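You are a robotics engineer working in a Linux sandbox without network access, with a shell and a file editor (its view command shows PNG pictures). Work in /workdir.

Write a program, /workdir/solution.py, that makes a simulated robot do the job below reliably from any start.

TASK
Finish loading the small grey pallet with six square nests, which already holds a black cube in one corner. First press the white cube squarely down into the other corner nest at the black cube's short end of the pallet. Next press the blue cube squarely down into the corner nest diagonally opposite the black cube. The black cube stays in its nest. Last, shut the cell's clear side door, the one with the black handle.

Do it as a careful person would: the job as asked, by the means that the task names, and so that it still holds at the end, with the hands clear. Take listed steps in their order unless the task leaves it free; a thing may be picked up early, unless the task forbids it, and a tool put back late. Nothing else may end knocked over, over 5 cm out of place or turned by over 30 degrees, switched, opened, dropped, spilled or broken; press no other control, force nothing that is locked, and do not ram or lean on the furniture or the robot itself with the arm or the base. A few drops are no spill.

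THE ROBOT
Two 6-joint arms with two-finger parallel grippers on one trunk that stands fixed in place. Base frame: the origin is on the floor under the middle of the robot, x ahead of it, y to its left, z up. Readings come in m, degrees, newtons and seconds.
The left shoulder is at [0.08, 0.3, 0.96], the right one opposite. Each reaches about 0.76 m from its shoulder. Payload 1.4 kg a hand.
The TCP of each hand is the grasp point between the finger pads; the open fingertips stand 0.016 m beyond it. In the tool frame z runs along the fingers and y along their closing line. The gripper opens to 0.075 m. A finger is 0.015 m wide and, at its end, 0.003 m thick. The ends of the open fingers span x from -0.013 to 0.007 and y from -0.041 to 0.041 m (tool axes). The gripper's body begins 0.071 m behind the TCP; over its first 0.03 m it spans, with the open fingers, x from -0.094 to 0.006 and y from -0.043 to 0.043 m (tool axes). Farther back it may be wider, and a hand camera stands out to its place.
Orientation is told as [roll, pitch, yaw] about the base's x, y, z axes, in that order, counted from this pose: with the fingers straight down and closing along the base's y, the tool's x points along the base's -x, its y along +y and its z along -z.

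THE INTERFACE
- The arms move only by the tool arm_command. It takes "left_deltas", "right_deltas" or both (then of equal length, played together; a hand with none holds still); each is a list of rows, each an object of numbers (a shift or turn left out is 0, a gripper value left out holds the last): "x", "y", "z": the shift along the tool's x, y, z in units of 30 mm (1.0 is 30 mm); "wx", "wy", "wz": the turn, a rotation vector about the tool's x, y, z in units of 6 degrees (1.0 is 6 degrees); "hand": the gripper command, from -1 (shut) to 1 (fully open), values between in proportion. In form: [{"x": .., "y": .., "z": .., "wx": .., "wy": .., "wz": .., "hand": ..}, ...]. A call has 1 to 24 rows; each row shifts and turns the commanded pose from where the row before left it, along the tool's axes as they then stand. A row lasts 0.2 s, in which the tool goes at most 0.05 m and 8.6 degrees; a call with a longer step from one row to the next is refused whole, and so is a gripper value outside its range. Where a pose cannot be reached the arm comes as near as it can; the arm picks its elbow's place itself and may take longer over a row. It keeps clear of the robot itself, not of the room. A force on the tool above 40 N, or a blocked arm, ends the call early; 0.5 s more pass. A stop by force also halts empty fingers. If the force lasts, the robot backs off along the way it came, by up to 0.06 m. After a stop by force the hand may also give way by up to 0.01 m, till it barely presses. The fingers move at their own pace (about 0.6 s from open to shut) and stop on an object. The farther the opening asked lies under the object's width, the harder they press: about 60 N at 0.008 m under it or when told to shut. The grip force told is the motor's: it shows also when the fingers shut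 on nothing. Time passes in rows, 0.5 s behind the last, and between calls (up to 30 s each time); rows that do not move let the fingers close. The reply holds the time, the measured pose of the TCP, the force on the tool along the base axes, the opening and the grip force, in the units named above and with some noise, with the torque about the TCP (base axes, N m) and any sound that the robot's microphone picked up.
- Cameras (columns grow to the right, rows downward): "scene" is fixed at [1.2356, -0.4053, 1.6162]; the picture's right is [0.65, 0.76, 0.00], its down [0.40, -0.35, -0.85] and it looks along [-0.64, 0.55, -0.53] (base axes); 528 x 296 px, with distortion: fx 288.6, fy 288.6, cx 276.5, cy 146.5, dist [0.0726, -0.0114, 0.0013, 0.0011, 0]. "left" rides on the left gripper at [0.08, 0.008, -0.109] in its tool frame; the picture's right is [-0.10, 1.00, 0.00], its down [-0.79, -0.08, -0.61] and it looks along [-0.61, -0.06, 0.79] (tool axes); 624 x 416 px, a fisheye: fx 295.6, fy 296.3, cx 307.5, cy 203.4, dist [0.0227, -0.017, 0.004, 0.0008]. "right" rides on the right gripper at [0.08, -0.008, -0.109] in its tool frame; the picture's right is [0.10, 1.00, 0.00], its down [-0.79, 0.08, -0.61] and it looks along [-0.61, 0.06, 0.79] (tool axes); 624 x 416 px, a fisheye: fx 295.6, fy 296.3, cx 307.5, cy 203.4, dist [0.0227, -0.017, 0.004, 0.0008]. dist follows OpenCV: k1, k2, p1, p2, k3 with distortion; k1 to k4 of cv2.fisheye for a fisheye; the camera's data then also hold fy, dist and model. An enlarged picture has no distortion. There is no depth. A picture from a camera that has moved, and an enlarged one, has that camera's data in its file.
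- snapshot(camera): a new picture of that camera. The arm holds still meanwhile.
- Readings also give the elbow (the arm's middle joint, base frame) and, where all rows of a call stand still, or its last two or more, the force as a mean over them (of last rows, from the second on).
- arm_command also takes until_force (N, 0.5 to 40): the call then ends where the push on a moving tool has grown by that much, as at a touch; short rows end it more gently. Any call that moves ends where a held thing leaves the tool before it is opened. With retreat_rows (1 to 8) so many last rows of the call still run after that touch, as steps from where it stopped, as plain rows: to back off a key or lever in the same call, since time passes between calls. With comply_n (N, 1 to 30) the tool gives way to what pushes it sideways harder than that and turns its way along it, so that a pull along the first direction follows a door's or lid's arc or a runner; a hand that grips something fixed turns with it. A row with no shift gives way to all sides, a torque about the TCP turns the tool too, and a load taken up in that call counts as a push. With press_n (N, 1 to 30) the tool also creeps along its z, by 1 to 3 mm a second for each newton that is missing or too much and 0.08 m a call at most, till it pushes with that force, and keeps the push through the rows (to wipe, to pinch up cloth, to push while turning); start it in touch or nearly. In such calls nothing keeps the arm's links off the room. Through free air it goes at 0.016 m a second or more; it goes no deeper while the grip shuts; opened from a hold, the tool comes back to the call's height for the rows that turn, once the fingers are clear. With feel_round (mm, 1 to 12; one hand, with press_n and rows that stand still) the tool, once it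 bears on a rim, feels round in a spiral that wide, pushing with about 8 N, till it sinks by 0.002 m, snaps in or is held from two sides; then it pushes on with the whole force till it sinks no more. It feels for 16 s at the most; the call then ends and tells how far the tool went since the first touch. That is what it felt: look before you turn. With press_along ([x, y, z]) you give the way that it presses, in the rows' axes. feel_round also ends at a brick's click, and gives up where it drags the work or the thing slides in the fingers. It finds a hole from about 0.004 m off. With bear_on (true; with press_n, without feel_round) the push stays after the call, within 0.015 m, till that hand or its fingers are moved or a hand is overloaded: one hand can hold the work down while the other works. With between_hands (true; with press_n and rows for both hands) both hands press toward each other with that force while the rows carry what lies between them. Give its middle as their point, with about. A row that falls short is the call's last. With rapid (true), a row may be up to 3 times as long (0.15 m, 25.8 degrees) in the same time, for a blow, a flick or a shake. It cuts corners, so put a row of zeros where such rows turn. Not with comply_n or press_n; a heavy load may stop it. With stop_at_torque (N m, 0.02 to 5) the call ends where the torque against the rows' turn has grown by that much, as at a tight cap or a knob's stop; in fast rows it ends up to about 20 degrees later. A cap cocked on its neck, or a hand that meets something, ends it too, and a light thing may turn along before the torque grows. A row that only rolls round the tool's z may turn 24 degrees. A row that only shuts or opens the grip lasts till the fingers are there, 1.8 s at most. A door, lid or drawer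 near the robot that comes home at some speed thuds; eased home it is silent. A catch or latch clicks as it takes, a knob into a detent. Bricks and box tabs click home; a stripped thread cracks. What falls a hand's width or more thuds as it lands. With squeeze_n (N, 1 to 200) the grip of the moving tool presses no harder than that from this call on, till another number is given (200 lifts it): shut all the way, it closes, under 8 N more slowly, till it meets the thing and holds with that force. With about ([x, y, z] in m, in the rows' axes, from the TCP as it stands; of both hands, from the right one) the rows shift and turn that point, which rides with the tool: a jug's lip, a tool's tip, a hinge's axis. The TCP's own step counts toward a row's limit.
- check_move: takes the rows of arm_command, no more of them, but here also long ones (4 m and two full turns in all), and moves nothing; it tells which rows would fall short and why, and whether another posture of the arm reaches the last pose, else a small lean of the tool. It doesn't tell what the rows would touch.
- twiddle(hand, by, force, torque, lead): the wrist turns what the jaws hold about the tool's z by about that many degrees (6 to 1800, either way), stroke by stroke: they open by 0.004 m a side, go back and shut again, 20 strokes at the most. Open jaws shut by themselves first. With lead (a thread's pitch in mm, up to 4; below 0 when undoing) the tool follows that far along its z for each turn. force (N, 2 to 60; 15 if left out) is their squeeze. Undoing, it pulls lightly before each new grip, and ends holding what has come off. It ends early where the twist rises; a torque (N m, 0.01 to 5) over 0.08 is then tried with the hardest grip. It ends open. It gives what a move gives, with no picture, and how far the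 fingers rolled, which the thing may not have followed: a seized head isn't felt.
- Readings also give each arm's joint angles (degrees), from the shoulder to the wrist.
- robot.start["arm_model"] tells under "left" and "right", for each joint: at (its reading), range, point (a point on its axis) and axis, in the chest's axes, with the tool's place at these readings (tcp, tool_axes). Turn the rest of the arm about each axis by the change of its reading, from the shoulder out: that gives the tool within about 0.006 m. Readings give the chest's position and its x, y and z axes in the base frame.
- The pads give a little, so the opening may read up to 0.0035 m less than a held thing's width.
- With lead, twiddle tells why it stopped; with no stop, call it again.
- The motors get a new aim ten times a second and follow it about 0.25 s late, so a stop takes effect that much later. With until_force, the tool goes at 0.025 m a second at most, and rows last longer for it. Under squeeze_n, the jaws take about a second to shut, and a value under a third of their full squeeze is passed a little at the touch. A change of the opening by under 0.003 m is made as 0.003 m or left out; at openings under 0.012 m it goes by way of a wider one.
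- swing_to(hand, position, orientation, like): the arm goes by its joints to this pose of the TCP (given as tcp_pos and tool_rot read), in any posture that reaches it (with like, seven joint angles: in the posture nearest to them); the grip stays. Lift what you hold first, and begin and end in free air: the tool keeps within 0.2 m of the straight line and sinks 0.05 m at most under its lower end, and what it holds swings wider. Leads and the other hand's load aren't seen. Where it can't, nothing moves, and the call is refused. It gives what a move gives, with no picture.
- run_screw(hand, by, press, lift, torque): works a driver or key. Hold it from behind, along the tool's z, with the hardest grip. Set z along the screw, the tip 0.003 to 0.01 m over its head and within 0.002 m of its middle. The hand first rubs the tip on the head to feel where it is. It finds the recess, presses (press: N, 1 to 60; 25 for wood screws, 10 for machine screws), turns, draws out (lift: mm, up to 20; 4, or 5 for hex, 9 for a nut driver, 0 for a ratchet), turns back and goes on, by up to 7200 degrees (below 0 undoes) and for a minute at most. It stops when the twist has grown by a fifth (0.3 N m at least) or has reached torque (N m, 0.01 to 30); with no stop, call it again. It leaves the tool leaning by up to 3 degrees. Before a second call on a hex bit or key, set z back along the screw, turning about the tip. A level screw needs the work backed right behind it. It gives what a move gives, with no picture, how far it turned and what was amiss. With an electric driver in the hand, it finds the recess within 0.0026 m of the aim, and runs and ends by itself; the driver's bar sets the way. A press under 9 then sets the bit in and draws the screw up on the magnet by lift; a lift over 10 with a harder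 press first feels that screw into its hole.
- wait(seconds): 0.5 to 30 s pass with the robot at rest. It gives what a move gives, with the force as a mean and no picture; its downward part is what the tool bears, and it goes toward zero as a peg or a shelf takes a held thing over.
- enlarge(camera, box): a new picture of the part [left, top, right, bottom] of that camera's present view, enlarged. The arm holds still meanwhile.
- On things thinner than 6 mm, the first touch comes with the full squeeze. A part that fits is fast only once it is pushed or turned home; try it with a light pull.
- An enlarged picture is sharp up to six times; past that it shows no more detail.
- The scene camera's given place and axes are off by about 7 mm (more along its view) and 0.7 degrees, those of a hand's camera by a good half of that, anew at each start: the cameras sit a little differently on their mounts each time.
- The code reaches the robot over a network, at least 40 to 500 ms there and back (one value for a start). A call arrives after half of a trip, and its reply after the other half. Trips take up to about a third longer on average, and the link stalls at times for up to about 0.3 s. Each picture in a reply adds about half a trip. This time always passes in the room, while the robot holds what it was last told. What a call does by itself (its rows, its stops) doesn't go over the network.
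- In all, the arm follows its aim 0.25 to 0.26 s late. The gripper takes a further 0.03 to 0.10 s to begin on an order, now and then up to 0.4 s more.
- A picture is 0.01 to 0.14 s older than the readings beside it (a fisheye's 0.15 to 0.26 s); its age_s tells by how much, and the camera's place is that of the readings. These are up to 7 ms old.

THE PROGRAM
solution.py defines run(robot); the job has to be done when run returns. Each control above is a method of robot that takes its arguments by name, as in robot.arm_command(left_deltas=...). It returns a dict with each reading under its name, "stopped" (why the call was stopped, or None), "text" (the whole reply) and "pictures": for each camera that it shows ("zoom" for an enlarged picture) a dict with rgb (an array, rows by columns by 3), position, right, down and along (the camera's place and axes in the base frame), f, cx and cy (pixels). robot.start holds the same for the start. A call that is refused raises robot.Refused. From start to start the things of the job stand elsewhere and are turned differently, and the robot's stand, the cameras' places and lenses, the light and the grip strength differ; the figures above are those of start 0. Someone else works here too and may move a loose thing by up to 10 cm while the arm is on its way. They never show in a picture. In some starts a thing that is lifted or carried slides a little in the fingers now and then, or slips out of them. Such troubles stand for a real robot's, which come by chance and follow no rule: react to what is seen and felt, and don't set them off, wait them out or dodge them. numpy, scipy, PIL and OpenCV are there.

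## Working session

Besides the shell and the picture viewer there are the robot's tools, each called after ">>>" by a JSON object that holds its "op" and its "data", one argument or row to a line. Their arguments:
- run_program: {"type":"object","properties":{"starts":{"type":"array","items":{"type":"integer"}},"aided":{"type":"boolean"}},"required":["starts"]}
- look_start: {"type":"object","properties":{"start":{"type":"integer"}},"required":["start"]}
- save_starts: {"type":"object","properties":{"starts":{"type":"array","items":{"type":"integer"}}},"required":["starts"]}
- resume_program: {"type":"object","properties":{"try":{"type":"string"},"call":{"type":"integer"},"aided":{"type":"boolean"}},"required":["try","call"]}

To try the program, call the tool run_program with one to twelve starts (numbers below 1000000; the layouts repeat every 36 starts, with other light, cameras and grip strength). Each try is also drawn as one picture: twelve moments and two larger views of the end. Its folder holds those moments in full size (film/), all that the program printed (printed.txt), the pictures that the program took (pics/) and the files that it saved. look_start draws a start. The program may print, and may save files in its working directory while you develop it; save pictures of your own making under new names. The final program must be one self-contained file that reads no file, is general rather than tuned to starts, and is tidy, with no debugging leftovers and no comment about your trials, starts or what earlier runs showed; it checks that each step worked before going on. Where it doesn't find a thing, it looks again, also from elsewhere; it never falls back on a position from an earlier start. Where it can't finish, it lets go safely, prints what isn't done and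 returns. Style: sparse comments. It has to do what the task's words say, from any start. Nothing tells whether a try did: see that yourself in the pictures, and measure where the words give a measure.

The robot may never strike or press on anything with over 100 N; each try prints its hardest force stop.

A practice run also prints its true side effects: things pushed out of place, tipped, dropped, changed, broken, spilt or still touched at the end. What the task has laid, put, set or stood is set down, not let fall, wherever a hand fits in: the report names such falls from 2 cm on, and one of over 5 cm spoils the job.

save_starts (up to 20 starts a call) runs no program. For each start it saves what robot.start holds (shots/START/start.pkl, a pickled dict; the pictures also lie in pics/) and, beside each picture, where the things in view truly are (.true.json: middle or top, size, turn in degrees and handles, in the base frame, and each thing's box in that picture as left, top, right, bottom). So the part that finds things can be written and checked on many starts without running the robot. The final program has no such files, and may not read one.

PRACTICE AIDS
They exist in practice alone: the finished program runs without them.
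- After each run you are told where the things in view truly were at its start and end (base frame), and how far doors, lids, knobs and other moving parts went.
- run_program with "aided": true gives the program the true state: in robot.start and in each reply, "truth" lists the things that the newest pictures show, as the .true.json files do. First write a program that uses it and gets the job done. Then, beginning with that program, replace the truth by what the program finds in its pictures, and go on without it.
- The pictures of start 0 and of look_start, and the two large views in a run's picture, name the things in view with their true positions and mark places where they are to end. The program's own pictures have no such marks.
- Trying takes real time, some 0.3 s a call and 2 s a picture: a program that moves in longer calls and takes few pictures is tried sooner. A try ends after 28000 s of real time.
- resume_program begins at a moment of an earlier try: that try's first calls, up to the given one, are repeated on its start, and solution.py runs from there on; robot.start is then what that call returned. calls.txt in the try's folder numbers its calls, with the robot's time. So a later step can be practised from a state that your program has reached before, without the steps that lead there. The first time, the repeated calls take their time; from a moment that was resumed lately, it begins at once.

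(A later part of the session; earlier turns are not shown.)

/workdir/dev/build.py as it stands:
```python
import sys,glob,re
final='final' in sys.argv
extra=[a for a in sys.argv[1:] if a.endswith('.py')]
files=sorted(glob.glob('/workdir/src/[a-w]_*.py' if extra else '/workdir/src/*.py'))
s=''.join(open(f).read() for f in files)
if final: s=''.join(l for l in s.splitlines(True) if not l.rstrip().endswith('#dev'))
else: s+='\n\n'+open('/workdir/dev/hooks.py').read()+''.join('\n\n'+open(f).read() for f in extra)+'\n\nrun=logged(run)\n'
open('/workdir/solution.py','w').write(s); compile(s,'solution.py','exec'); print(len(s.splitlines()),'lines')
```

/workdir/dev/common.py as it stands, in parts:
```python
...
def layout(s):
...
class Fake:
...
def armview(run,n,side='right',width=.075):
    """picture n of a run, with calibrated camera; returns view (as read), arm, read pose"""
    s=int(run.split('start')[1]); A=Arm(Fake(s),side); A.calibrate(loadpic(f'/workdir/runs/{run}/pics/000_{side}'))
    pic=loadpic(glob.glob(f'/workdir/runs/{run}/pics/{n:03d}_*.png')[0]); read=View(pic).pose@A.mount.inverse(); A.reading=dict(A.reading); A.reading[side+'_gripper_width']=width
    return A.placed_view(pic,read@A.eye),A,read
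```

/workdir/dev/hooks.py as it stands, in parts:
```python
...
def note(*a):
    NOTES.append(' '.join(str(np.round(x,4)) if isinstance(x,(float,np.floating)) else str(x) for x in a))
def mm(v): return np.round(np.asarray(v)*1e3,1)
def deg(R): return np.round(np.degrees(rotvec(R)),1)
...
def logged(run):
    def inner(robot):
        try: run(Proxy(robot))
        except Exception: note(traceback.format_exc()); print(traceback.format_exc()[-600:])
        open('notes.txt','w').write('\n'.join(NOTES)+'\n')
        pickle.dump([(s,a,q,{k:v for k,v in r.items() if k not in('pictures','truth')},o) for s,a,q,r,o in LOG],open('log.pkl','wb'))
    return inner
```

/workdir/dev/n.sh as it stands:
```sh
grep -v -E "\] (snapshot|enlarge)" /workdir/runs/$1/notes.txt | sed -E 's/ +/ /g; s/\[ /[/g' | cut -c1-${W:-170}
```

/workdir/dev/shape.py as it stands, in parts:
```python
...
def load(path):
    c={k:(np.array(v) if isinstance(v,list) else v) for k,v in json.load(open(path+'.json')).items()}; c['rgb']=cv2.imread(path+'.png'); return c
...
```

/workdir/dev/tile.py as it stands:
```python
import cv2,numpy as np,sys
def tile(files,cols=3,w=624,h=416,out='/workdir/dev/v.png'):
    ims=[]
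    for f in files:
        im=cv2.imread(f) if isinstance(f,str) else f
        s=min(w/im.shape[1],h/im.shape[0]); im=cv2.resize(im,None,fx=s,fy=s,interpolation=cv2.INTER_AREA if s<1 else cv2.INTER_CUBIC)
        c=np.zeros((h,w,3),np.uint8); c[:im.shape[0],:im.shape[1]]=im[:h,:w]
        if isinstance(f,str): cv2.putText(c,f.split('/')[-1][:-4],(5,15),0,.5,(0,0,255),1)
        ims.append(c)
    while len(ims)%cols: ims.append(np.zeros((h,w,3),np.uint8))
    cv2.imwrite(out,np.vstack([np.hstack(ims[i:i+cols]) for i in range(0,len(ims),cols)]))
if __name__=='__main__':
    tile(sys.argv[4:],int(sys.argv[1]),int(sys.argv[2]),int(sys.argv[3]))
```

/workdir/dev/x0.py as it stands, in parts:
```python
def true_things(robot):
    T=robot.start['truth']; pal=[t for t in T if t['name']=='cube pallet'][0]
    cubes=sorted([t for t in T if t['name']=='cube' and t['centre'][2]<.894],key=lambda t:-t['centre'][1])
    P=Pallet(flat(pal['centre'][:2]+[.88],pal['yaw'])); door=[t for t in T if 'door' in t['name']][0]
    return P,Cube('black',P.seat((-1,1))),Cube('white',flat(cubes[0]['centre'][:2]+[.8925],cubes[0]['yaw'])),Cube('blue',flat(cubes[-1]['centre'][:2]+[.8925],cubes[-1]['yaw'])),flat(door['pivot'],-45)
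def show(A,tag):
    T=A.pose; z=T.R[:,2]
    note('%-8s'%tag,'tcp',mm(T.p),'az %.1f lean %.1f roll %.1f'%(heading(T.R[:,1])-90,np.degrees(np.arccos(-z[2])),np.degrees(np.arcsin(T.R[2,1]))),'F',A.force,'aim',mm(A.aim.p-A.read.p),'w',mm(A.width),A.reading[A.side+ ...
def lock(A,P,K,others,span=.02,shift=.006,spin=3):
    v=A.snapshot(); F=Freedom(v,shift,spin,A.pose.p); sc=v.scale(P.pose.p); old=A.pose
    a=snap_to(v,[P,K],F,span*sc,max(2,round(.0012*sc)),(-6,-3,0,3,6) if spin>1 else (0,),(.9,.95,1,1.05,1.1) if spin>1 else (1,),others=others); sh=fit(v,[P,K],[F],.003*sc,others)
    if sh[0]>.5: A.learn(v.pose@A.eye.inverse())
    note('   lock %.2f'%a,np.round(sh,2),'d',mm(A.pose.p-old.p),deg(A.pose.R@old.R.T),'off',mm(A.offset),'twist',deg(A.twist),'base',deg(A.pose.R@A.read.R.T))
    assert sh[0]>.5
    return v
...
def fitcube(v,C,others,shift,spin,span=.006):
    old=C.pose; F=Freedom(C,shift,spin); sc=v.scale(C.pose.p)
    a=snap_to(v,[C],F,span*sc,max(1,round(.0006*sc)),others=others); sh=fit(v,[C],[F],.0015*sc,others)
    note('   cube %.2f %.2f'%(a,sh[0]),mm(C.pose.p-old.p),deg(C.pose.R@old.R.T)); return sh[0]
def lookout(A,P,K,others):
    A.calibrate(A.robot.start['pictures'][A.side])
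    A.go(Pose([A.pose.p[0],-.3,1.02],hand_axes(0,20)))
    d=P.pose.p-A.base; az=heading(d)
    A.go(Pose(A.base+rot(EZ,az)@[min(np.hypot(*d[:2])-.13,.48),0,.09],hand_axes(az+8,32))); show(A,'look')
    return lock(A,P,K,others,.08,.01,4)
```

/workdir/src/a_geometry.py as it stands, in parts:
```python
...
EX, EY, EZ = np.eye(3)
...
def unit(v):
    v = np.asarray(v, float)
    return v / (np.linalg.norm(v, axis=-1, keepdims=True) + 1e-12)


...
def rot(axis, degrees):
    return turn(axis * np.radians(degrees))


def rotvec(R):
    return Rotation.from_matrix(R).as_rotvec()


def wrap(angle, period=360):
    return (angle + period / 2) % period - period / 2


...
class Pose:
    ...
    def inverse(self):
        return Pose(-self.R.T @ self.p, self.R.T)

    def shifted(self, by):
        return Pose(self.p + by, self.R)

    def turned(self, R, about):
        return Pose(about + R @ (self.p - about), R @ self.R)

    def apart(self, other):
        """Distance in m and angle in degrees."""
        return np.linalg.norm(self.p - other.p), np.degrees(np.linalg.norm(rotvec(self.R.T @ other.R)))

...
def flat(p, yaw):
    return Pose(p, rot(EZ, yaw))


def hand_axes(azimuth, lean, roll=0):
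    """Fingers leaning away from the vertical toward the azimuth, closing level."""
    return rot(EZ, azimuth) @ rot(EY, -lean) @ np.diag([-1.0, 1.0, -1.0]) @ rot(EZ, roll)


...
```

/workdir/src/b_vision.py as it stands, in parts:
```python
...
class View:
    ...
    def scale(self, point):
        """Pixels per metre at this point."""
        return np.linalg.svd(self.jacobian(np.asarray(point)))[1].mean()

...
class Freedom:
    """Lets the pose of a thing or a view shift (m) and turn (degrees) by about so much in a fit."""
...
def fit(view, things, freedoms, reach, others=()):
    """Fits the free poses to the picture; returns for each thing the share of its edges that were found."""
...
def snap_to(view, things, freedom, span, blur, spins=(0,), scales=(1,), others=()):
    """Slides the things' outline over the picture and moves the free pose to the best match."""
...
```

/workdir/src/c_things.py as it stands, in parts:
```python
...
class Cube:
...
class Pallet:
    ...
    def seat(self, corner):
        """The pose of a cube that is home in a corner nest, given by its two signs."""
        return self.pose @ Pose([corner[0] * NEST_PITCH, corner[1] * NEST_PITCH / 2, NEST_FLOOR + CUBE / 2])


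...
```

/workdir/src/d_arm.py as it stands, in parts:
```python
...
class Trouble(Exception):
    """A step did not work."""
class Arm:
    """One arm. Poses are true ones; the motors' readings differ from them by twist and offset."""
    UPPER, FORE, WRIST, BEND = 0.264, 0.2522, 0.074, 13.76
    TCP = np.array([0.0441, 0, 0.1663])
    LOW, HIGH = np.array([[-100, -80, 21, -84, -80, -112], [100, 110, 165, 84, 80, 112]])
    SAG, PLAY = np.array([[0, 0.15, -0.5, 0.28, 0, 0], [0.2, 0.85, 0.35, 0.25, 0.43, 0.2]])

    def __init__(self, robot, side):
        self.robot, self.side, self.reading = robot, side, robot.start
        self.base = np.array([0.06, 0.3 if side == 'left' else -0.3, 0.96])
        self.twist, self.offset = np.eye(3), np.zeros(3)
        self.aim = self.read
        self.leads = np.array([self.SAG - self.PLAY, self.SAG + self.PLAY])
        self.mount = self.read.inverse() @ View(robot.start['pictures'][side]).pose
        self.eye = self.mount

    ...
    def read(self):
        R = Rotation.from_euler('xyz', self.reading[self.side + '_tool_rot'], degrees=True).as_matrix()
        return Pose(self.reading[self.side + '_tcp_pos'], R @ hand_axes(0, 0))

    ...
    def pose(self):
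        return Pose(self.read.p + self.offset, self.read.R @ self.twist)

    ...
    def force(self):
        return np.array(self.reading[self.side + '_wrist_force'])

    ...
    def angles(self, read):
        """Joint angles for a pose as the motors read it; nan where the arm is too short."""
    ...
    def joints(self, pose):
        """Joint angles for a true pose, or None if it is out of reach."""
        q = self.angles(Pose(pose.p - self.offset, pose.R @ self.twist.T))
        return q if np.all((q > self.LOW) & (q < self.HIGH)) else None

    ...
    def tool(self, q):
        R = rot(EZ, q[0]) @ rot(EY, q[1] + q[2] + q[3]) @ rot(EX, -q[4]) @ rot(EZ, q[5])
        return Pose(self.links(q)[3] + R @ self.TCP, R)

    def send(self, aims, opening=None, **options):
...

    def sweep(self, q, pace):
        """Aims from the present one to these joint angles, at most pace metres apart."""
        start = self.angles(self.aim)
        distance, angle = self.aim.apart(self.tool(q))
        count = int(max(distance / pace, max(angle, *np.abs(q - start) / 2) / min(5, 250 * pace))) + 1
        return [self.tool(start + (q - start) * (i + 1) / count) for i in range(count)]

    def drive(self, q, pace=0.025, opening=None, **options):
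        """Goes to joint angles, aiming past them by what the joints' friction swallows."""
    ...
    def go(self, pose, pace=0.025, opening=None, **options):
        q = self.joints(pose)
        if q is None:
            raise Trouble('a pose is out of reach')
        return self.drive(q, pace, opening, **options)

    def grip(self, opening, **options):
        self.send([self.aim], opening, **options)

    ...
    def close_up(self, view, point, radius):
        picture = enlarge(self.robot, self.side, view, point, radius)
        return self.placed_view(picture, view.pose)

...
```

```bash
cd /workdir; cat > dev/t9.py <<'E'
exec(open('/workdir/dev/common.py').read())
A=Arm(Fake(0),'right'); np.set_printoptions(precision=2); X=[];Y=[]
for run in sys.argv[1:]:
  for s,a,q,r,o in pickle.load(open(f'runs/{run}/log.pkl','rb')):
    if r['stopped'] or s!='right': continue
    T=A.tool(q); J=np.stack([np.r_[A.tool(q+.01*e).p-T.p,rotvec(A.tool(q+.01*e).R@T.R.T)]/np.radians(.01) for e in np.eye(6)],1)
    X.append(a-q); Y.append(-J.T@np.r_[r['right_wrist_force'],r['right_wrist_torque']])
X=np.array(X);Y=np.array(Y)
for j in range(6):
    k,c=np.polyfit(X[:,j],Y[:,j],1); print(j,'K %.2f Nm/deg  c %.2f  res %.2f  r %.2f'%(k,c,np.std(Y[:,j]-k*X[:,j]-c),np.corrcoef(X[:,j],Y[:,j])[0,1]))
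E
python3 dev/t9.py 009_start20 011_start20
cat > dev/x2.py <<'E'
def run(robot):
    P,K,W,B,cell=true_things(robot); A=Arm(robot,'right'); oth=[W,B]
    v=lookout(A,P,K,oth); S=P.seat((-1,-1))
    A.go(Pose(S.p+[-.02,-.02,.07],hand_axes(45,42))); lock(A,P,K,oth)
    def rec(tag,look=False):
        q=A.angles(A.read); out=[tag,'dq',(q-rec.q).round(2),'lead',(A.angles(A.aim)-q).round(2),'dp',mm(A.read.p-rec.p)]; rec.q=q; rec.p=A.read.p
        if look:
            o=A.offset; lock(A,P,K,oth,.006,.002,1); NOTES.pop(); out+=['doff',mm(A.offset-o)]
        note(*out)
    rec.q=A.angles(A.read); rec.p=A.read.p; rec('0')
    def wait(t): A.reading=robot.wait(seconds=t)
    wait(.5); rec('w'); wait(2); rec('w',1)
    def step(j,d,look=False):
        A.send([A.tool(A.angles(A.aim)+d*np.eye(6)[j])]); rec('j%d%+.2f'%(j,d),look)
    for d in (.15,)*5+(-.15,)*7: step(0,d,1)
    wait(2); rec('w')
    for d in (.4,)*4+(-.4,)*7: step(1,d,1)
    wait(2); rec('w')
    for d in (.3,)*4+(-.3,)*6: step(2,d,1)
E
python3 dev/build.py dev/x0.py dev/x2.py
```

```text
0 K 0.98 Nm/deg  c -0.07  res 0.33  r 0.57
1 K 1.20 Nm/deg  c 0.39  res 1.15  r 0.77
2 K 1.94 Nm/deg  c -0.27  res 0.94  r 0.82
3 K -0.30 Nm/deg  c 0.02  res 0.90  r -0.28
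4 K 0.10 Nm/deg  c -0.03  res 0.11  r 0.50
5 K 0.08 Nm/deg  c -0.01  res 0.06  r 0.38
684 lines
```

>>> {"op": "run_program", "data": {
  "starts": [20],
  "aided": true
}}

```text
start 20: the program ran to its end; ended at 49 s after 76 calls; force stops 0; side effects: none; picture: runs/012_start20/film.png
truly, at the start (base frame, m): cube middle [0.566, 0.006, 0.892], turned 34.0 degrees; pallet front left nest top [0.561, -0.081, 0.885], turned -45.0 degrees; cube middle [0.703, -0.253, 0.892], turned 105.0 degrees; pallet front right nest top [0.62, -0.141, 0.885], turned -45.0 degrees; clear guard door middle [0.797, 0.41, 1.258], turned to 12.0 degrees (shut 0.0, open 95.0); cube pallet middle [0.605, -0.096, 0.886], turned -45.0 degrees; cube middle [0.59, -0.052, 0.897], turned -45.0 degrees; pen drawer middle [0.698, -0.177, 0.64], slid to 0.0 (shut 0.0, open 0.4)
truly, at the end (base frame, m): cube middle [0.566, 0.006, 0.892], turned 34.0 degrees; pallet front left nest top [0.561, -0.081, 0.885], turned -45.0 degrees; cube middle [0.703, -0.253, 0.892], turned 105.0 degrees; pallet front right nest top [0.62, -0.141, 0.885], turned -45.0 degrees; clear guard door middle [0.797, 0.41, 1.258], turned to 12.0 degrees (shut 0.0, open 95.0); cube middle [0.59, -0.052, 0.897], turned -45.0 degrees; cube pallet middle [0.605, -0.096, 0.886], turned -45.0 degrees; wavy contour stand middle [0.794, 0.011, 1.019], turned -90.0 degrees; wavy front clamp lever middle [0.795, -0.031, 0.894], turned to -0.0 degrees (shut 0.0, open 90.0); wavy rear clamp lever middle [0.795, 0.04, 0.894], turned to -0.0 degrees (shut 0.0, open 90.0); spiral front clamp lever middle [0.831, 0.075, 0.894], turned to -0.0 degrees (shut 0.0, open 90.0); spiral contour stand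 middle [0.829, 0.117, 1.029], turned -90.0 degrees; pen drawer middle [0.698, -0.177, 0.64], slid to 0.0 (shut 0.0, open 0.4); spiral rear clamp lever middle [0.831, 0.146, 0.894], turned to -0.0 degrees (shut 0.0, open 90.0); pen middle [0.949, -0.017, 0.894], turned 152.0 degrees
truly, parts that move: clear guard door turns from 0 (shut) to 95 (open) degrees: 12 at the start, 12 to 12 on the way, 12 at the end; pen drawer slides from 0 (shut) to 400 (open) mm: 0 at the start, 0 to 0 on the way, 0 at the end; wavy front clamp lever turns from 0 (shut) to 90 (open) degrees: -0 at the start, -0 to -0 on the way, -0 at the end; wavy rear clamp lever turns from 0 (shut) to 90 (open) degrees: -0 at the start, -0 to -0 on the way, -0 at the end; spiral front clamp lever turns from 0 (shut) to 90 (open) degrees: -0 at the start, -0 to -0 on the way, -0 at the end; spiral rear clamp lever turns from 0 (shut) to 90 (open) degrees: -0 at the start, -0 to -0 on the way, -0 at the end
```

```bash
cd /workdir; dev/n.sh 012_start20 | tail -n +4 | sed -E 's/0\.([0-9])/.\1/g; s/-?0\. /0 /g'
```

```text
0 dq [0 0 0 0 0 0.] lead [.19 .6 .43 -.63 .48 -.36] dp [0 0 0.]
w dq [0 -.02 .03 -.01 0 0 ] lead [.19 .63 .4 -.62 .49 -.36] dp [-.1 0 0 ]
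w dq [0 .09 -.13 .17 .07 -.05] lead [.19 .53 .53 -.8 .42 -.31] dp [-.1 .1 -.3] doff [.4 .4 -.2]
j0+.15 dq [.12 .03 .04 -.08 -.01 .01] lead [.22 .5 .49 -.72 .43 -.33] dp [-.3 1. -.4] doff [.1 -.1 .3]
j0+.15 dq [.13 .01 .29 -.63 .05 -.2 ] lead [.24 .49 .2 -.09 .38 -.13] dp [.5 1.5 -.5] doff [0 0 -.4]
j0+.15 dq [.21 .02 -.08 .09 .09 0 ] lead [.18 .47 .28 -.18 .29 -.13] dp [-.9 2. .2] doff [.1 -.1 -.3]
j0+.15 dq [.06 .02 .01 -.02 .03 -.03] lead [.27 .44 .27 -.16 .27 -.1 ] dp [-.2 .6 -.2] doff [0 -.2 .1]
j0+.15 dq [.26 .02 -.02 -.03 -.11 .11] lead [.16 .43 .29 -.12 .38 -.21] dp [-.7 2. 0 ] doff [-.1 -.1 0 ]
j0-.15 dq [-.07 .01 -.01 .02 .05 -.05] lead [.08 .42 .3 -.14 .33 -.16] dp [.2 -.5 0 ] doff [-.2 .5 0 ]
j0-.15 dq [-.21 -.04 .05 .01 .08 -.08] lead [.14 .46 .25 -.16 .25 -.08] dp [.5 -1.7 0 ] doff [-.5 1.6 0 ]
j0-.15 dq [.05 -.02 .07 -.07 -.03 .03] lead [-.05 .48 .18 -.09 .28 -.12] dp [-.2 .3 -.2] doff [.3 0 -.1]
j0-.15 dq [-.07 .02 .01 .07 -.05 -.01] lead [-.14 .46 .17 -.16 .34 -.11] dp [.1 -.8 -.4] doff [-.1 .8 .4]
j0-.15 dq [-.12 .03 -.03 .02 .08 -.08] lead [-.17 .43 .2 -.18 .25 -.02] dp [.4 -.8 -.1] doff [-.5 .5 -.1]
j0-.15 dq [-.18 .03 -.01 .12 .05 -.03] lead [-.14 .4 .21 -.29 .21 .01] dp [.3 -1.5 -.4] doff [-.1 .1 .1]
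j0-.15 dq [-.29 -.05 .03 -.23 .26 .03] lead [0 .45 .18 -.07 -.05 -.02] dp [1.3 -1.6 .9] doff [-.7 .4 -.8]
w dq [.05 .05 -.01 .04 -.09 -.06] lead [-.05 .41 .18 -.1 .04 .04] dp [-.1 .1 -.5]
j1+.40 dq [-.01 -.01 .29 -.37 .04 .03] lead [-.04 .82 -.1 .27 0 .01] dp [.1 .1 -.9] doff [.9 -.5 .4]
j1+.40 dq [.13 .44 .1 .02 -.02 .03] lead [-.18 .78 -.2 .24 .02 -.02] dp [-.8 1. -4.6] doff [.3 -1.2 1. ]
j1+.40 dq [-.14 .46 0 .12 .04 -.02] lead [-.04 .73 -.2 .13 -.02 0 ] dp [.2 -1.2 -4.3] doff [-.8 .9 .3]
j1+.40 dq [.13 .28 .07 -.04 -.07 .05] lead [-.16 .84 -.26 .16 .05 -.05] dp [-.5 .9 -2.9] doff [.6 -.8 -.3]
j1-.40 dq [-.16 .01 -.33 .35 .11 -.12] lead [0 .43 .06 -.19 -.07 .07] dp [.6 -1.1 1.3] doff [-1. .9 -.9]
j1-.40 dq [.05 .01 -.01 -.01 -.04 .04] lead [-.05 .02 .07 -.17 -.03 .03] dp [-.1 .4 0 ] doff [.5 -.3 .2]
j1-.40 dq [-.06 -.02 -.09 -.15 -.11 -.02] lead [0 -.36 .16 -.02 .08 .05] dp [1.2 -.5 1.1] doff [-.5 .7 -.6]
j1-.40 dq [.02 0 .01 .23 .04 0 ] lead [-.01 -.76 .15 -.25 .04 .05] dp [-.9 0 -.6] doff [.3 -.1 .1]
j1-.40 dq [.01 -.12 -.04 -.05 .03 .01] lead [-.03 -1.04 .19 -.2 .01 .04] dp [.2 .3 1.5] doff [.2 -.2 -.4]
j1-.40 dq [.05 -.47 -.02 -.08 -.04 .02] lead [-.08 -.96 .21 -.12 .05 .01] dp [.1 .4 4.5] doff [-.3 -.5 -1.7]
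j1-.40 dq [-.01 -.3 .07 -.01 -.05 .01] lead [-.07 -1.06 .14 -.11 .1 .01] dp [-.2 -.3 2.2] doff [.5 .3 1.6]
w dq [-.02 -.05 .06 -.11 .05 .02] lead [-.05 -1.01 .08 0 .06 -.01] dp [.1 0 .3]
j2+.30 dq [-.02 -.05 -.1 .17 .09 -.09] lead [-.03 -.96 .48 -.17 -.03 .08] dp [-.2 -.1 .7] doff [-.1 -.1 -.4]
j2+.30 dq [0 -.21 .55 -.25 -.08 .1 ] lead [-.02 -.75 .23 .07 .05 -.02] dp [-1.2 -.6 -1.3] doff [-.1 .2 .4]
j2+.30 dq [.01 -.07 .24 .18 .02 -.04] lead [-.04 -.68 .29 -.1 .03 .02] dp [-1.5 -.4 -1.4] doff [.3 -.1 .3]
j2+.30 dq [0 .08 .24 -.07 .06 -.01] lead [-.03 -.75 .35 -.03 -.03 .03] dp [-.7 -.1 -2.1] doff [-.3 -.2 0 ]
j2-.30 dq [-.01 .03 -.1 .17 -.03 -.04] lead [-.03 -.78 .15 -.2 0 .07] dp [-.1 -.2 0 ] doff [0 .1 0 ]
j2-.30 dq [-.01 -.17 .19 -.25 -.02 .07] lead [-.02 -.61 -.34 .05 .03 0 ] dp [.1 -.1 .8] doff [.3 0 -.4]
j2-.30 dq [-.02 .06 -.39 .23 .02 -.05] lead [.01 -.67 -.25 -.18 0 .05] dp [.8 .1 1.6] doff [-.3 .1 .1]
j2-.30 dq [.15 .02 -.68 .3 -.08 .02] lead [-.14 -.69 .13 -.47 .08 .02] dp [1.1 1.6 3.7] doff [.5 -1. -.5]
j2-.30 dq [-.11 -.07 .12 -.25 .05 0 ] lead [-.03 -.62 -.28 -.23 .03 .03] dp [.7 -.7 .5] doff [-.2 .8 .3]
j2-.30 dq [.06 .01 -.07 .04 -.07 -.02] lead [-.09 -.62 -.51 -.26 .1 .04] dp [0 .4 .3] doff [.1 -.4 -.1]
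```

```bash
cd /workdir; python3 - <<'E'
p='src/d_arm.py'; s=open(p).read()
a=s.index("    def sweep(self, q, pace):"); b=s.index("    def grip(self")
s=s[:a]+'''    def drive(self, stops, pace=0.025, opening=None, **options):
        """Moves the aim through these joint angles, by at most pace metres a row."""
        aims, start = [], self.angles(self.aim)
        for q in np.maximum(stops, [-180, -180, self.BEND + 3, -180, -180, -180]):
            distance, angle = self.tool(start).apart(self.tool(q))
            count = int(max(distance / pace, max(angle, *np.abs(q - start) / 2) / min(5, 300 * pace))) + 1
            aims += [self.tool(start + (q - start) * (i + 1) / count) for i in range(count)]
            start = q
        return self.send(aims, opening, **options)

    def needs(self, pose):
        q = self.joints(pose)
        if q is None:
            raise Trouble('a pose is out of reach')
        return q

    def go(self, poses, pace=0.025, opening=None, **options):
        """Goes through the poses, aiming past each by what the joints' friction swallows."""
        stops, last = [], self.angles(self.read)
        for q in map(self.needs, poses):
            stops.append(q + self.SAG + self.PLAY * np.clip((q - last) / self.PLAY, -1, 1))
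            last = q
        return self.drive(stops, pace, opening, **options)

    def land(self, pose, rise=0.012, gain=1.0):
        """Comes down on the pose from the same side each time, so that the joints' play repeats."""
        q, top = self.needs(pose), self.needs(pose.shifted(rise * EZ))
        down = np.sign(q - top) * [0, 1, 1, 1, 0, 0] + [1, 0, 0, 0, 1, 1]
        aim = q + self.SAG + self.PLAY * down + self.trim
        away = top + self.SAG - self.PLAY * down + self.trim
        now = self.angles(self.aim)
        up = np.where([0, 1, 1, 1, 0, 0], away, now)
        if not self.drive([up, away - self.SWING, away + aim - q - self.trim - self.SAG + self.PLAY * down, aim], 0.008):
            return False
        self.trim += gain * np.clip(q - self.angles(self.read), -0.8, 0.8)
        return True

    def sink(self, depth):
        """Goes on down from a landing without reversing a joint."""
        now = self.angles(self.read)
        step = self.needs(self.pose.shifted(-depth * EZ)) - now
        return self.drive([self.angles(self.aim) + step * [0, 1, 1, 1, 0, 0]], 0.003)

    def bear(self, force):
        """Loads the joints so that the fingers push on what they touch with this force."""
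        q, tcp = self.angles(self.read), self.read.p
        levers = np.array([self.tool(q + np.degrees(1e-4) * e).p - tcp for e in np.eye(6)]) / 1e-4
        lead = levers @ force / self.STIFFNESS
        return self.drive([q + self.SAG + lead + self.PLAY * np.clip(lead / self.PLAY, -0.7, 0.7)], 0.006)

'''+s[b:]
s=s.replace("        self.leads = np.array([self.SAG - self.PLAY, self.SAG + self.PLAY])\n","        self.trim = np.zeros(6)\n")
s=s.replace("    SAG, PLAY = np.array([[0, 0.15, -0.5, 0.28, 0, 0], [0.2, 0.85, 0.35, 0.25, 0.43, 0.2]])\n","""    SAG, PLAY = np.array([[0, 0, -0.15, 0, 0, 0], [0.2, 0.85, 0.4, 0.25, 0.35, 0.25]])
    SWING = np.array([0.7, 0, 0, 0, 0.7, 0.7])
    STIFFNESS = np.array([1.4, 1.4, 1.4, 0.6, 0.2, 0.2])
""")
open(p,'w').write(s)
p='dev/x0.py'; s=open(p).read()
s=s.replace("A.go(Pose([A.pose.p[0],-.3,1.02],hand_axes(0,20)))","A.go([Pose([A.pose.p[0],-.3,1.02],hand_axes(0,20))])").replace("A.go(Pose(A.base+rot(EZ,az)@[min(np.hypot(*d[:2])-.13,.48),0,.09],hand_axes(az+8,32)))","A.go([Pose(A.base+rot(EZ,az)@[min(np.hypot(*d[:2])-.13,.48),0,.09],hand_axes(az+8,32))])")
s=s.replace("""'off',mm(A.offset),'twist',deg(A.twist),'base',deg(A.pose.R@A.read.R.T))""","""); LOCKS.append((A.side,A.angles(A.read),A.pose.p,A.pose.R,sh[0]))""")
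s="LOCKS=[]\n"+s
open(p,'w').write(s)
p='dev/hooks.py'; s=open(p).read()
s=s.replace("        pickle.dump([(s,a","        pickle.dump(globals().get('LOCKS'),open('locks.pkl','wb'))\n        pickle.dump([(s,a")
open(p,'w').write(s)
E
cat > dev/x3.py <<'E'
def run(robot):
    P,K,W,B,cell=true_things(robot); A=Arm(robot,'right'); oth=[W,B]
    v=lookout(A,P,K,oth); fitcube(v,W,[P,K],[.003,.003,0],[0,0,3]); fitcube(v,B,[P,K],[.003,.003,0],[0,0,3])
    for C,corner,lean,nat,mis in ((W,(-1,-1),42,35,0),(B,(1,-1),52,10,-25)):
        def grasp():
            az=nat+wrap(C.pose.yaw-nat,90)+mis; ahead=rot(EZ,az)@EX
            return Pose(C.pose.p+.013*EZ-.004*ahead,hand_axes(az,lean)),ahead,az
        G,ahead,az=grasp()
        A.go([G.shifted(.055*EZ-.03*ahead)],opening=.05); show(A,'pre'); v=lock(A,P,K,oth); fitcube(v,C,[P,K],[.003,.003,0],[0,0,3])
        G,ahead,az=grasp(); A.land(G.shifted(.016*EZ)); v=lock(A,P,K,oth,.008,.003,1); fitcube(v,C,[P,K],[.003,.003,0],[0,0,3]); note('E',mm(A.pose.p-G.p))
        for i in range(2):
            G,ahead,az=grasp(); A.land(G); v=lock(A,P,K,oth,.008,.002,1); fitcube(v,C,[P,K],[.003,.003,0],[0,0,3]); note('E',mm(A.pose.p-G.p),deg(A.pose.R@G.R.T))
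        A.grip(0); show(A,'shut'); v=lock(A,P,K,oth,.008,.002,1)
        if mis:
            best=[]
            p0=C.pose
            for y in range(-30,11,5):
                C.pose=p0.turned(rot(EZ,y),p0.p); best.append((fitcube(v,C,[P,K],[.003,.003,.001],[1,1,3]),C.pose)); NOTES.pop()
            C.pose=max(best,key=lambda b:b[0])[1]; note('turned',deg(C.pose.R@p0.R.T),max(b[0] for b in best))
        fitcube(v,C,[P,K],[.003,.003,.001],[2,2,3])
        held=A.pose.inverse()@C.pose; note('held',mm(held.p))
        A.go([A.pose.shifted(.025*EZ)],.01); A.go([A.pose.shifted(.005*EZ-(.07 if C is W else .02)*unit([1,1,0]))]); show(A,'lift')
        S=P.seat(corner); S=flat(S.p,S.yaw+90*round((C.pose.yaw-az+45-S.yaw-(15 if mis else 0))/90))
        def measure(zoom=False,tag='err'):
            nonlocal held
            C.pose=A.pose@held; v=lock(A,P,K,oth,.012,.003,1); C.pose=A.pose@held
            if zoom: v=A.close_up(v,C.pose.p,.04)
            fitcube(v,C,[P,K],.001,2); held=A.pose.inverse()@C.pose; e=S.inverse()@C.pose; note(tag,mm(e.p),deg(e.R),'held',mm(held.p),'F',A.force,'w',mm(A.width)); return e.p
        A.go([S.shifted(.028*EZ)@held.inverse()]); measure(True)
        for i in range(8):
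            A.land(S.shifted(.0115*EZ)@held.inverse()); e=measure(i==0)
            if i>=3 and np.abs(e[:2]).max()<.0008:
                A.sink(e[2]-.002); e=measure(tag='sunk')
                if e[2]<.005: break
        A.sink(e[2]+.001); measure(tag='floor')
        q0=A.angles(A.read)
        for f in (4,8):
            A.bear(-f*EZ); measure(tag='press'); note((A.angles(A.read)-q0).round(2))
        A.bear(0*EZ); measure(tag='relax')
        A.grip(.04); A.go([A.pose.shifted(.04*EZ-.02*ahead)],.01); show(A,'up'); v=lock(A,P,K,oth,.012,.003,1); fitcube(v,C,[P,K],.001,2); note('err',mm(S.inverse()(C.pose.p)),deg(S.R.T@C.pose.R))
        A.go([A.pose.shifted(.04*EZ-.04*ahead)])
E
python3 dev/build.py dev/x0.py dev/x3.py
```

```text
731 lines
```

>>> {"op": "run_program", "data": {
  "starts": [20],
  "aided": true
}}

```text
start 20: the program ran to its end; ended at 59 s after 47 calls; force stops 0; side effects: none; picture: runs/013_start20/film.png
truly, at the start (base frame, m): cube middle [0.566, 0.006, 0.892], turned 34.0 degrees; pallet front left nest top [0.561, -0.081, 0.885], turned -45.0 degrees; cube middle [0.703, -0.253, 0.892], turned 105.0 degrees; pallet front right nest top [0.62, -0.141, 0.885], turned -45.0 degrees; clear guard door middle [0.797, 0.41, 1.258], turned to 12.0 degrees (shut 0.0, open 95.0); cube pallet middle [0.605, -0.096, 0.886], turned -45.0 degrees; cube middle [0.59, -0.052, 0.897], turned -45.0 degrees; pen drawer middle [0.698, -0.177, 0.64], slid to 0.0 (shut 0.0, open 0.4)
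truly, at the end (base frame, m): cube middle [0.562, -0.081, 0.897], turned 45.0 degrees; pallet front left nest top [0.561, -0.081, 0.885], turned -45.0 degrees; cube middle [0.703, -0.253, 0.892], turned 105.0 degrees; pallet front right nest top [0.621, -0.141, 0.885], turned -45.0 degrees; clear guard door middle [0.797, 0.41, 1.258], turned to 12.0 degrees (shut 0.0, open 95.0); cube pallet middle [0.606, -0.096, 0.886], turned -45.0 degrees; cube middle [0.591, -0.051, 0.897], turned -45.0 degrees; wavy front clamp lever middle [0.795, -0.031, 0.894], turned to -0.0 degrees (shut 0.0, open 90.0); wavy contour stand middle [0.794, 0.011, 1.019], turned -90.0 degrees; wavy rear clamp lever middle [0.795, 0.04, 0.894], turned to -0.0 degrees (shut 0.0, open 90.0); pen drawer middle [0.698, -0.177, 0.64], slid to 0.0 (shut 0.0, open 0.4); spiral front clamp lever middle [0.831, 0.075, 0.894], turned to -0.0 degrees (shut 0.0, open 90.0); drawing frame middle [1.008, -0.089, 0.883], turned -45.0 degrees; white drawing panel middle [1.012, -0.095, 0.884], turned -45.0 degrees; spiral contour stand middle [0.829, 0.117, 1.029], turned -90.0 degrees; pen middle [0.949, -0.017, 0.894], turned 152.0 degrees
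truly, parts that move: clear guard door turns from 0 (shut) to 95 (open) degrees: 12 at the start, 12 to 12 on the way, 12 at the end; pen drawer slides from 0 (shut) to 400 (open) mm: 0 at the start, 0 to 0 on the way, 0 at the end; wavy front clamp lever turns from 0 (shut) to 90 (open) degrees: -0 at the start, -0 to -0 on the way, -0 at the end; wavy rear clamp lever turns from 0 (shut) to 90 (open) degrees: -0 at the start, -0 to -0 on the way, -0 at the end; spiral front clamp lever turns from 0 (shut) to 90 (open) degrees: -0 at the start, -0 to -0 on the way, -0 at the end; spiral rear clamp lever turns from 0 (shut) to 90 (open) degrees: -0 at the start, -0 to -0 on the way, -0 at the end; cube drawer slides from 0 (shut) to 400 (open) mm: 0 at the start, 0 to 0 on the way, 0 at the end
Traceback (most recent call last):
  File "solution.py", line 647, in inner
    try: run(Proxy(robot))
         ~~~^^^^^^^^^^^^^^
  File "solution.py", line 696, in run
    A.go([G.shifted(.055*EZ-.03*ahead)],opening=.05); show(A,'pre'); v=lock(A,P,K,oth); fitcube(v,C,[P,K],[.003,.003,0],[0,0,3])
                                                                       ~~~~^^^^^^^^^^^
  File "solution.py", line 669, in lock
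    assert sh[0]>.5
           ^^^^^^^^
AssertionError
```

```bash
cd /workdir; dev/n.sh 013_start20 | grep -v -E "^ cube" | sed -E 's/0\.([0-9])/.\1/g; s/-?0\. /0 /g' | sed -z 's/\n lock/ | lock/g' | sed -E 's/lock [0-9.]+ \[([0-9.]+) [^]]*\] d/L\1/; s/\] \[[^]]*\] *$/]/'
```

```text
look tcp [486. -14.1 1049.8] az 28.3 lean 32.2 roll -.2 F [-7.5 -2.8 -5.4] aim [0 2.1 -2.6] w 75.0 .1 | L.96 [-3.7 -13.1 -13.5]
pre tcp [536.8 -13.5 958.1] az 34.1 lean 41.4 roll -.1 F [-3.6 -3.7 .2] aim [-.2 1.4 -6.8] w 5.0 .1 | L.96 [4.3 -2.5 -6.1] [-.6 -.5 .1] | lock .82 [.93 .75] d [-.3 -.5 -1.1]
E [-.5 -.7 14.1] | L.93 [.6 0 -.1]
E [.2 .9 -.6] [0 -.1 -.1] | L.92 [0 0 .4]
E [.7 -.3 .9]
shut tcp [562.1 3.5 905.4] az 35.0 lean 42.0 roll .3 F [0 -.8 1.7] aim [-2.1 1.9 -7.8] w 23.9 51.9 | L.93 [-.1 0 -.5]
held [5.1 .4 12.4]
lift tcp [511.4 -48. 930 ] az 34.8 lean 41.2 roll .4 F [1.9 1.7 -.5] aim [1.4 0 8.4] w 23.9 52.5 | L.95 [-1.7 7.1 .3]
err [4.3 6.7 25. ] [2.7 -1.3 -.9] held [4.8 .6 12. ] F [-8.1 -2.7 -2.5] w 23.9 | L.93 [.4 -2.3 .6]
err [-2.3 -2.2 11.4] [.1 -.1 -.1] held [4.8 .6 12. ] F [1.2 .1 1.6] w 23.9 | L.92 [.2 -.1 .1]
err [.2 0 1.4] [-.1 -.3 .4] held [4.7 .4 12.2] F [.1 .1 1.1] w 23.9 | L.93 [0 -.1 .2]
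err [.2 0 11.2] [-.2 -.3 0 ] held [4.6 .4 12.4] F [.3 -.4 1.1] w 23.9 | L.94 [-.2 .6 .2]
err [.7 1.2 11.6] [-.1 -.2 .1] held [4.5 .4 12.5] F [.7 .2 1.8] w 23.9 | L.94 [-.1 -.5 -.1]
err [-.3 -1.3 11.1] [-.3 -.1 -.4] held [4.5 .4 12.6] F [0 -.5 1.4] w 23.9 | L.98 [-.1 -.2 .2]
err [-.7 .6 11.8] [.1 0 -.1] held [4.4 .3 12.6] F [.3 .1 1.7] w 23.9 | L.91 [.1 -.1 .1]
sunk [.2 .5 3.5] [0 .1 -.1] held [4.5 .3 12.8] F [-.5 .4 2.4] w 23.9 | L.83 [0 -.1 .2]
floor [.7 .4 .3] [0 0 -.2] held [4.5 .3 12.8] F [1.1 -.7 2.7] w 23.9 | L.82 [-.5 .3 1.4]
press [.7 .4 .2] [.1 -.1 -.3] held [4.6 .3 12.7] F [1.3 .4 7.5] w 23.9
[-.01 .14 .14 -.32 -.14 .14] | L.87 [.1 .2 1.8]
press [.6 .4 .1] [.1 -.3 -.4] held [4.6 .3 12.7] F [-2.5 -1.3 1.7] w 23.9
[0 .14 .59 -.81 -.29 .29] | L.85 [-.1 -.2 -4.1]
relax [1.2 .2 .3] [.1 -.3 -.5] held [4.6 .3 12.7] F [-4.1 -2. 1.4] w 23.9
up tcp [543.7 -94.8 952.4] az 45.2 lean 41.9 roll .4 F [.8 .6 -1.8] aim [-.8 -1.5 7.5] w 4.0 .1 | L.97 [-.8 2.3 -1.4]
err [1.2 .1 -.2]
pre tcp [668.7 -246. 96.1] az -1.4 lean 52.1 roll .1 F [-1.1 -1.1 -1.9] aim [3.3 -3.4 -3.5] w 5.0 .1 | L.35 [0 0 0.]
Traceback (most recent call last):
 File "solution.py", line 647, in inner
 try: run(Proxy(robot))
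 ~~~^^^^^^^^^^^^^^
 File "solution.py", line 696, in run
 A.go([G.shifted(.055*EZ-.03*ahead)],opening=.05); show(A,'pre'); v=lock(A,P,K,oth); fitcube(v,C,[P,K],[.003,.003,0],[0,0,3])
 ~~~~^^^^^^^^^^^
 File "solution.py", line 669, in lock
 assert sh[0]>.5
 ^^^^^^^^
AssertionError
```

```bash
cd /workdir; ls runs/013_start20/pics/*.png | tail -12 | xargs -n1 basename | tr '\n' ' '; python3 dev/tile.py 3 624 416 $(ls runs/013_start20/pics/*zoom.png | tail -1) $(ls runs/013_start20/pics/*right.png | tail -3 | sed -n '1p;3p')
```

```text
027_right.png 030_right.png 032_right.png 035_right.png 037_right.png 039_right.png 042_right.png 044_right.png 046_right.png 049_right.png 052_right.png 056_right.png 
```

View /workdir/dev/v.png

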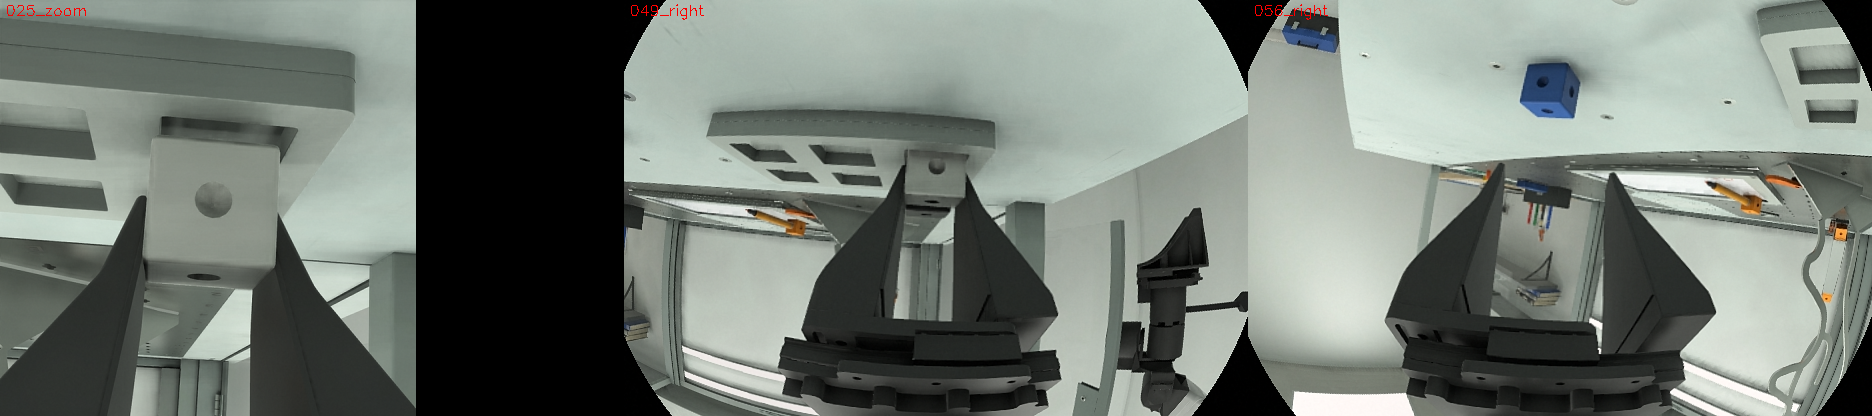

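```bash
cd /workdir; cat > dev/t10.py <<'E'
exec(open('/workdir/dev/common.py').read())
from scipy.optimize import least_squares
np.set_printoptions(precision=1)
def fitq(A,data,show=True):
    def res(x,w=True):
        out=[]
        for q,T in data:
            M=A.tool(q+x[:6]); out.append(np.r_[(T.p-M.p)*1e3-x[6:9],np.degrees(rotvec(T.R@M.R.T))*(4 if w else 1)])
        return np.r_[np.ravel(out),x[:6]/4,x[6:9]/4] if w else np.array(out)
    r=least_squares(res,np.zeros(9)); print('dq',r.x[:6],'shift',r.x[6:])
    if show:
        for (q,T),e in zip(data,res(r.x,False)): print('  ',q.round(0),e)
A=Arm(Fake(20),'right'); D=[(q,Pose(p,R)) for s,q,p,R,sh in pickle.load(open('runs/013_start20/locks.pkl','rb')) if sh>.5]
fitq(A,[D[i] for i in (0,1,2,4,6,7,10,12,len(D)-1)])
print('start 0')
L=layout(0); P=Pallet(L['pal']); K=Cube('black',P.seat((-1,1))); D=[]
for run in ('005_start0','007_start0'):
  for f in sorted(glob.glob(f'runs/{run}/pics/*right.png'))[1:]:
    v,A,read=armview(run,int(f.split('/')[-1][:3])); F=Freedom(v,.01,4,read.p); sc=v.scale(P.pose.p)
    snap_to(v,[P,K],F,.06*sc,max(2,round(.0012*sc)),(-6,-3,0,3,6),(.9,.95,1,1.05,1.1)); sh=fit(v,[P,K],[F],.003*sc); T=v.pose@A.eye.inverse()
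    if sh[0]>.6: D.append((A.angles(read),T))
    print(f[-28:],np.round(sh,2),'mount h',mm((T@A.mount).p[2]-.88),'lens h',mm(v.pose.p[2]-.88),'tcp',mm(T.p),'lean',np.degrees(np.arccos(-T.R[2,2])).round(1))
fitq(A,D)
print({tuple(np.round(Fake(s).start['chest position'],3)) for s in range(36)})
E
python3 dev/t10.py | sed -E 's/ +/ /g; s/\[ /[/g'
```

```text
dq [-0.2 1.1 -1.2 7.2 0.9 -0.1] shift [18.6 -4. -1.7]
 [20. 23. 63. 61. 4. -7.] [0.8 -1.6 -0.8 -0.1 0. 0. ]
 [32. 33. 75. 24. -0. -2.] [-0.3 -0.8 1.7 0.1 -0.1 0.2]
 [33. 41. 69. 21. -0. -1.] [-0.5 -0.9 1.2 -0.1 -0.1 0. ]
 [32. 41. 72. 18. 2. -2.] [0.1 -1.1 1.6 -0.1 -0.2 -0.1]
 [21. 30. 83. 20. 17. -16.] [-0.1 2.2 -0.9 0. 0.1 0. ]
 [21. 31. 84. 19. 16. -19.] [0.6 -0.1 -0.3 0. 0.1 -0.2]
 [21. 31. 83. 20. 15. -18.] [0.8 0.5 -0.1 0. 0.1 -0. ]
 [21. 32. 82. 21. 16. -18.] [0.7 -0.2 -0.3 -0. 0.1 -0. ]
 [21. 26. 84. 23. 16. -19.] [-1. 1.8 -2.1 0.2 0.2 0.3]
start 0
05_start0/pics/003_right.png [1. 0.9] mount h 219.9 lens h 215.2 tcp [556.3 -217.1 1042. ] lean 28.4
05_start0/pics/006_right.png [1. 0.9] mount h 156.6 lens h 152.1 tcp [608.3 -160.2 993.8] lean 35.4
05_start0/pics/008_right.png [0.6 0.7] mount h 88.0 lens h 85.4 tcp [712.4 -161.4 998.5] lean 66.9
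05_start0/pics/025_right.png [0.4 0.8] mount h 15.6 lens h 12.9 tcp [710.9 -166.4 924.2] lean 66.1
07_start0/pics/003_right.png [0.9 0.9] mount h 217.7 lens h 213.1 tcp [515.7 -225.6 1047.9] lean 32.2
07_start0/pics/008_right.png [0.9 0.8] mount h 70.5 lens h 66.8 tcp [666.8 -145.3 946.6] lean 52.4
dq [0.1 -1.1 2.7 -3.4 0.2 -3.5] shift [-7.6 -2.4 7.2]
 [10. 52. 16. 85. 0. -0.] [0.2 0.5 2.9 0.2 -0.2 -0.1]
 [14. 59. 17. 70. 6. -8.] [-0.1 -0.7 0.6 -0.1 -0.1 -0.1]
 [12. 50. 54. 11. 1. -1.] [-0.2 2.6 -2.9 -0.1 0.1 0.4]
 [9. 28. 58. 64. 5. -10.] [-0.1 0.3 1.6 0.1 -0.3 -0.1]
 [9. 57. 40. 38. 27. -25.] [-0.2 -2.7 -1.8 -0.2 -0.2 -0.1]
{(np.float64(0.0), np.float64(-0.0), np.float64(0.96))}
```

```bash
cd /workdir; python3 dev/tile.py 3 640 480 runs/008_start0/pics/012_left.png runs/008_start0/pics/013_zoom.png runs/008_start25/pics/012_left.png
```

```text
(no output)
```

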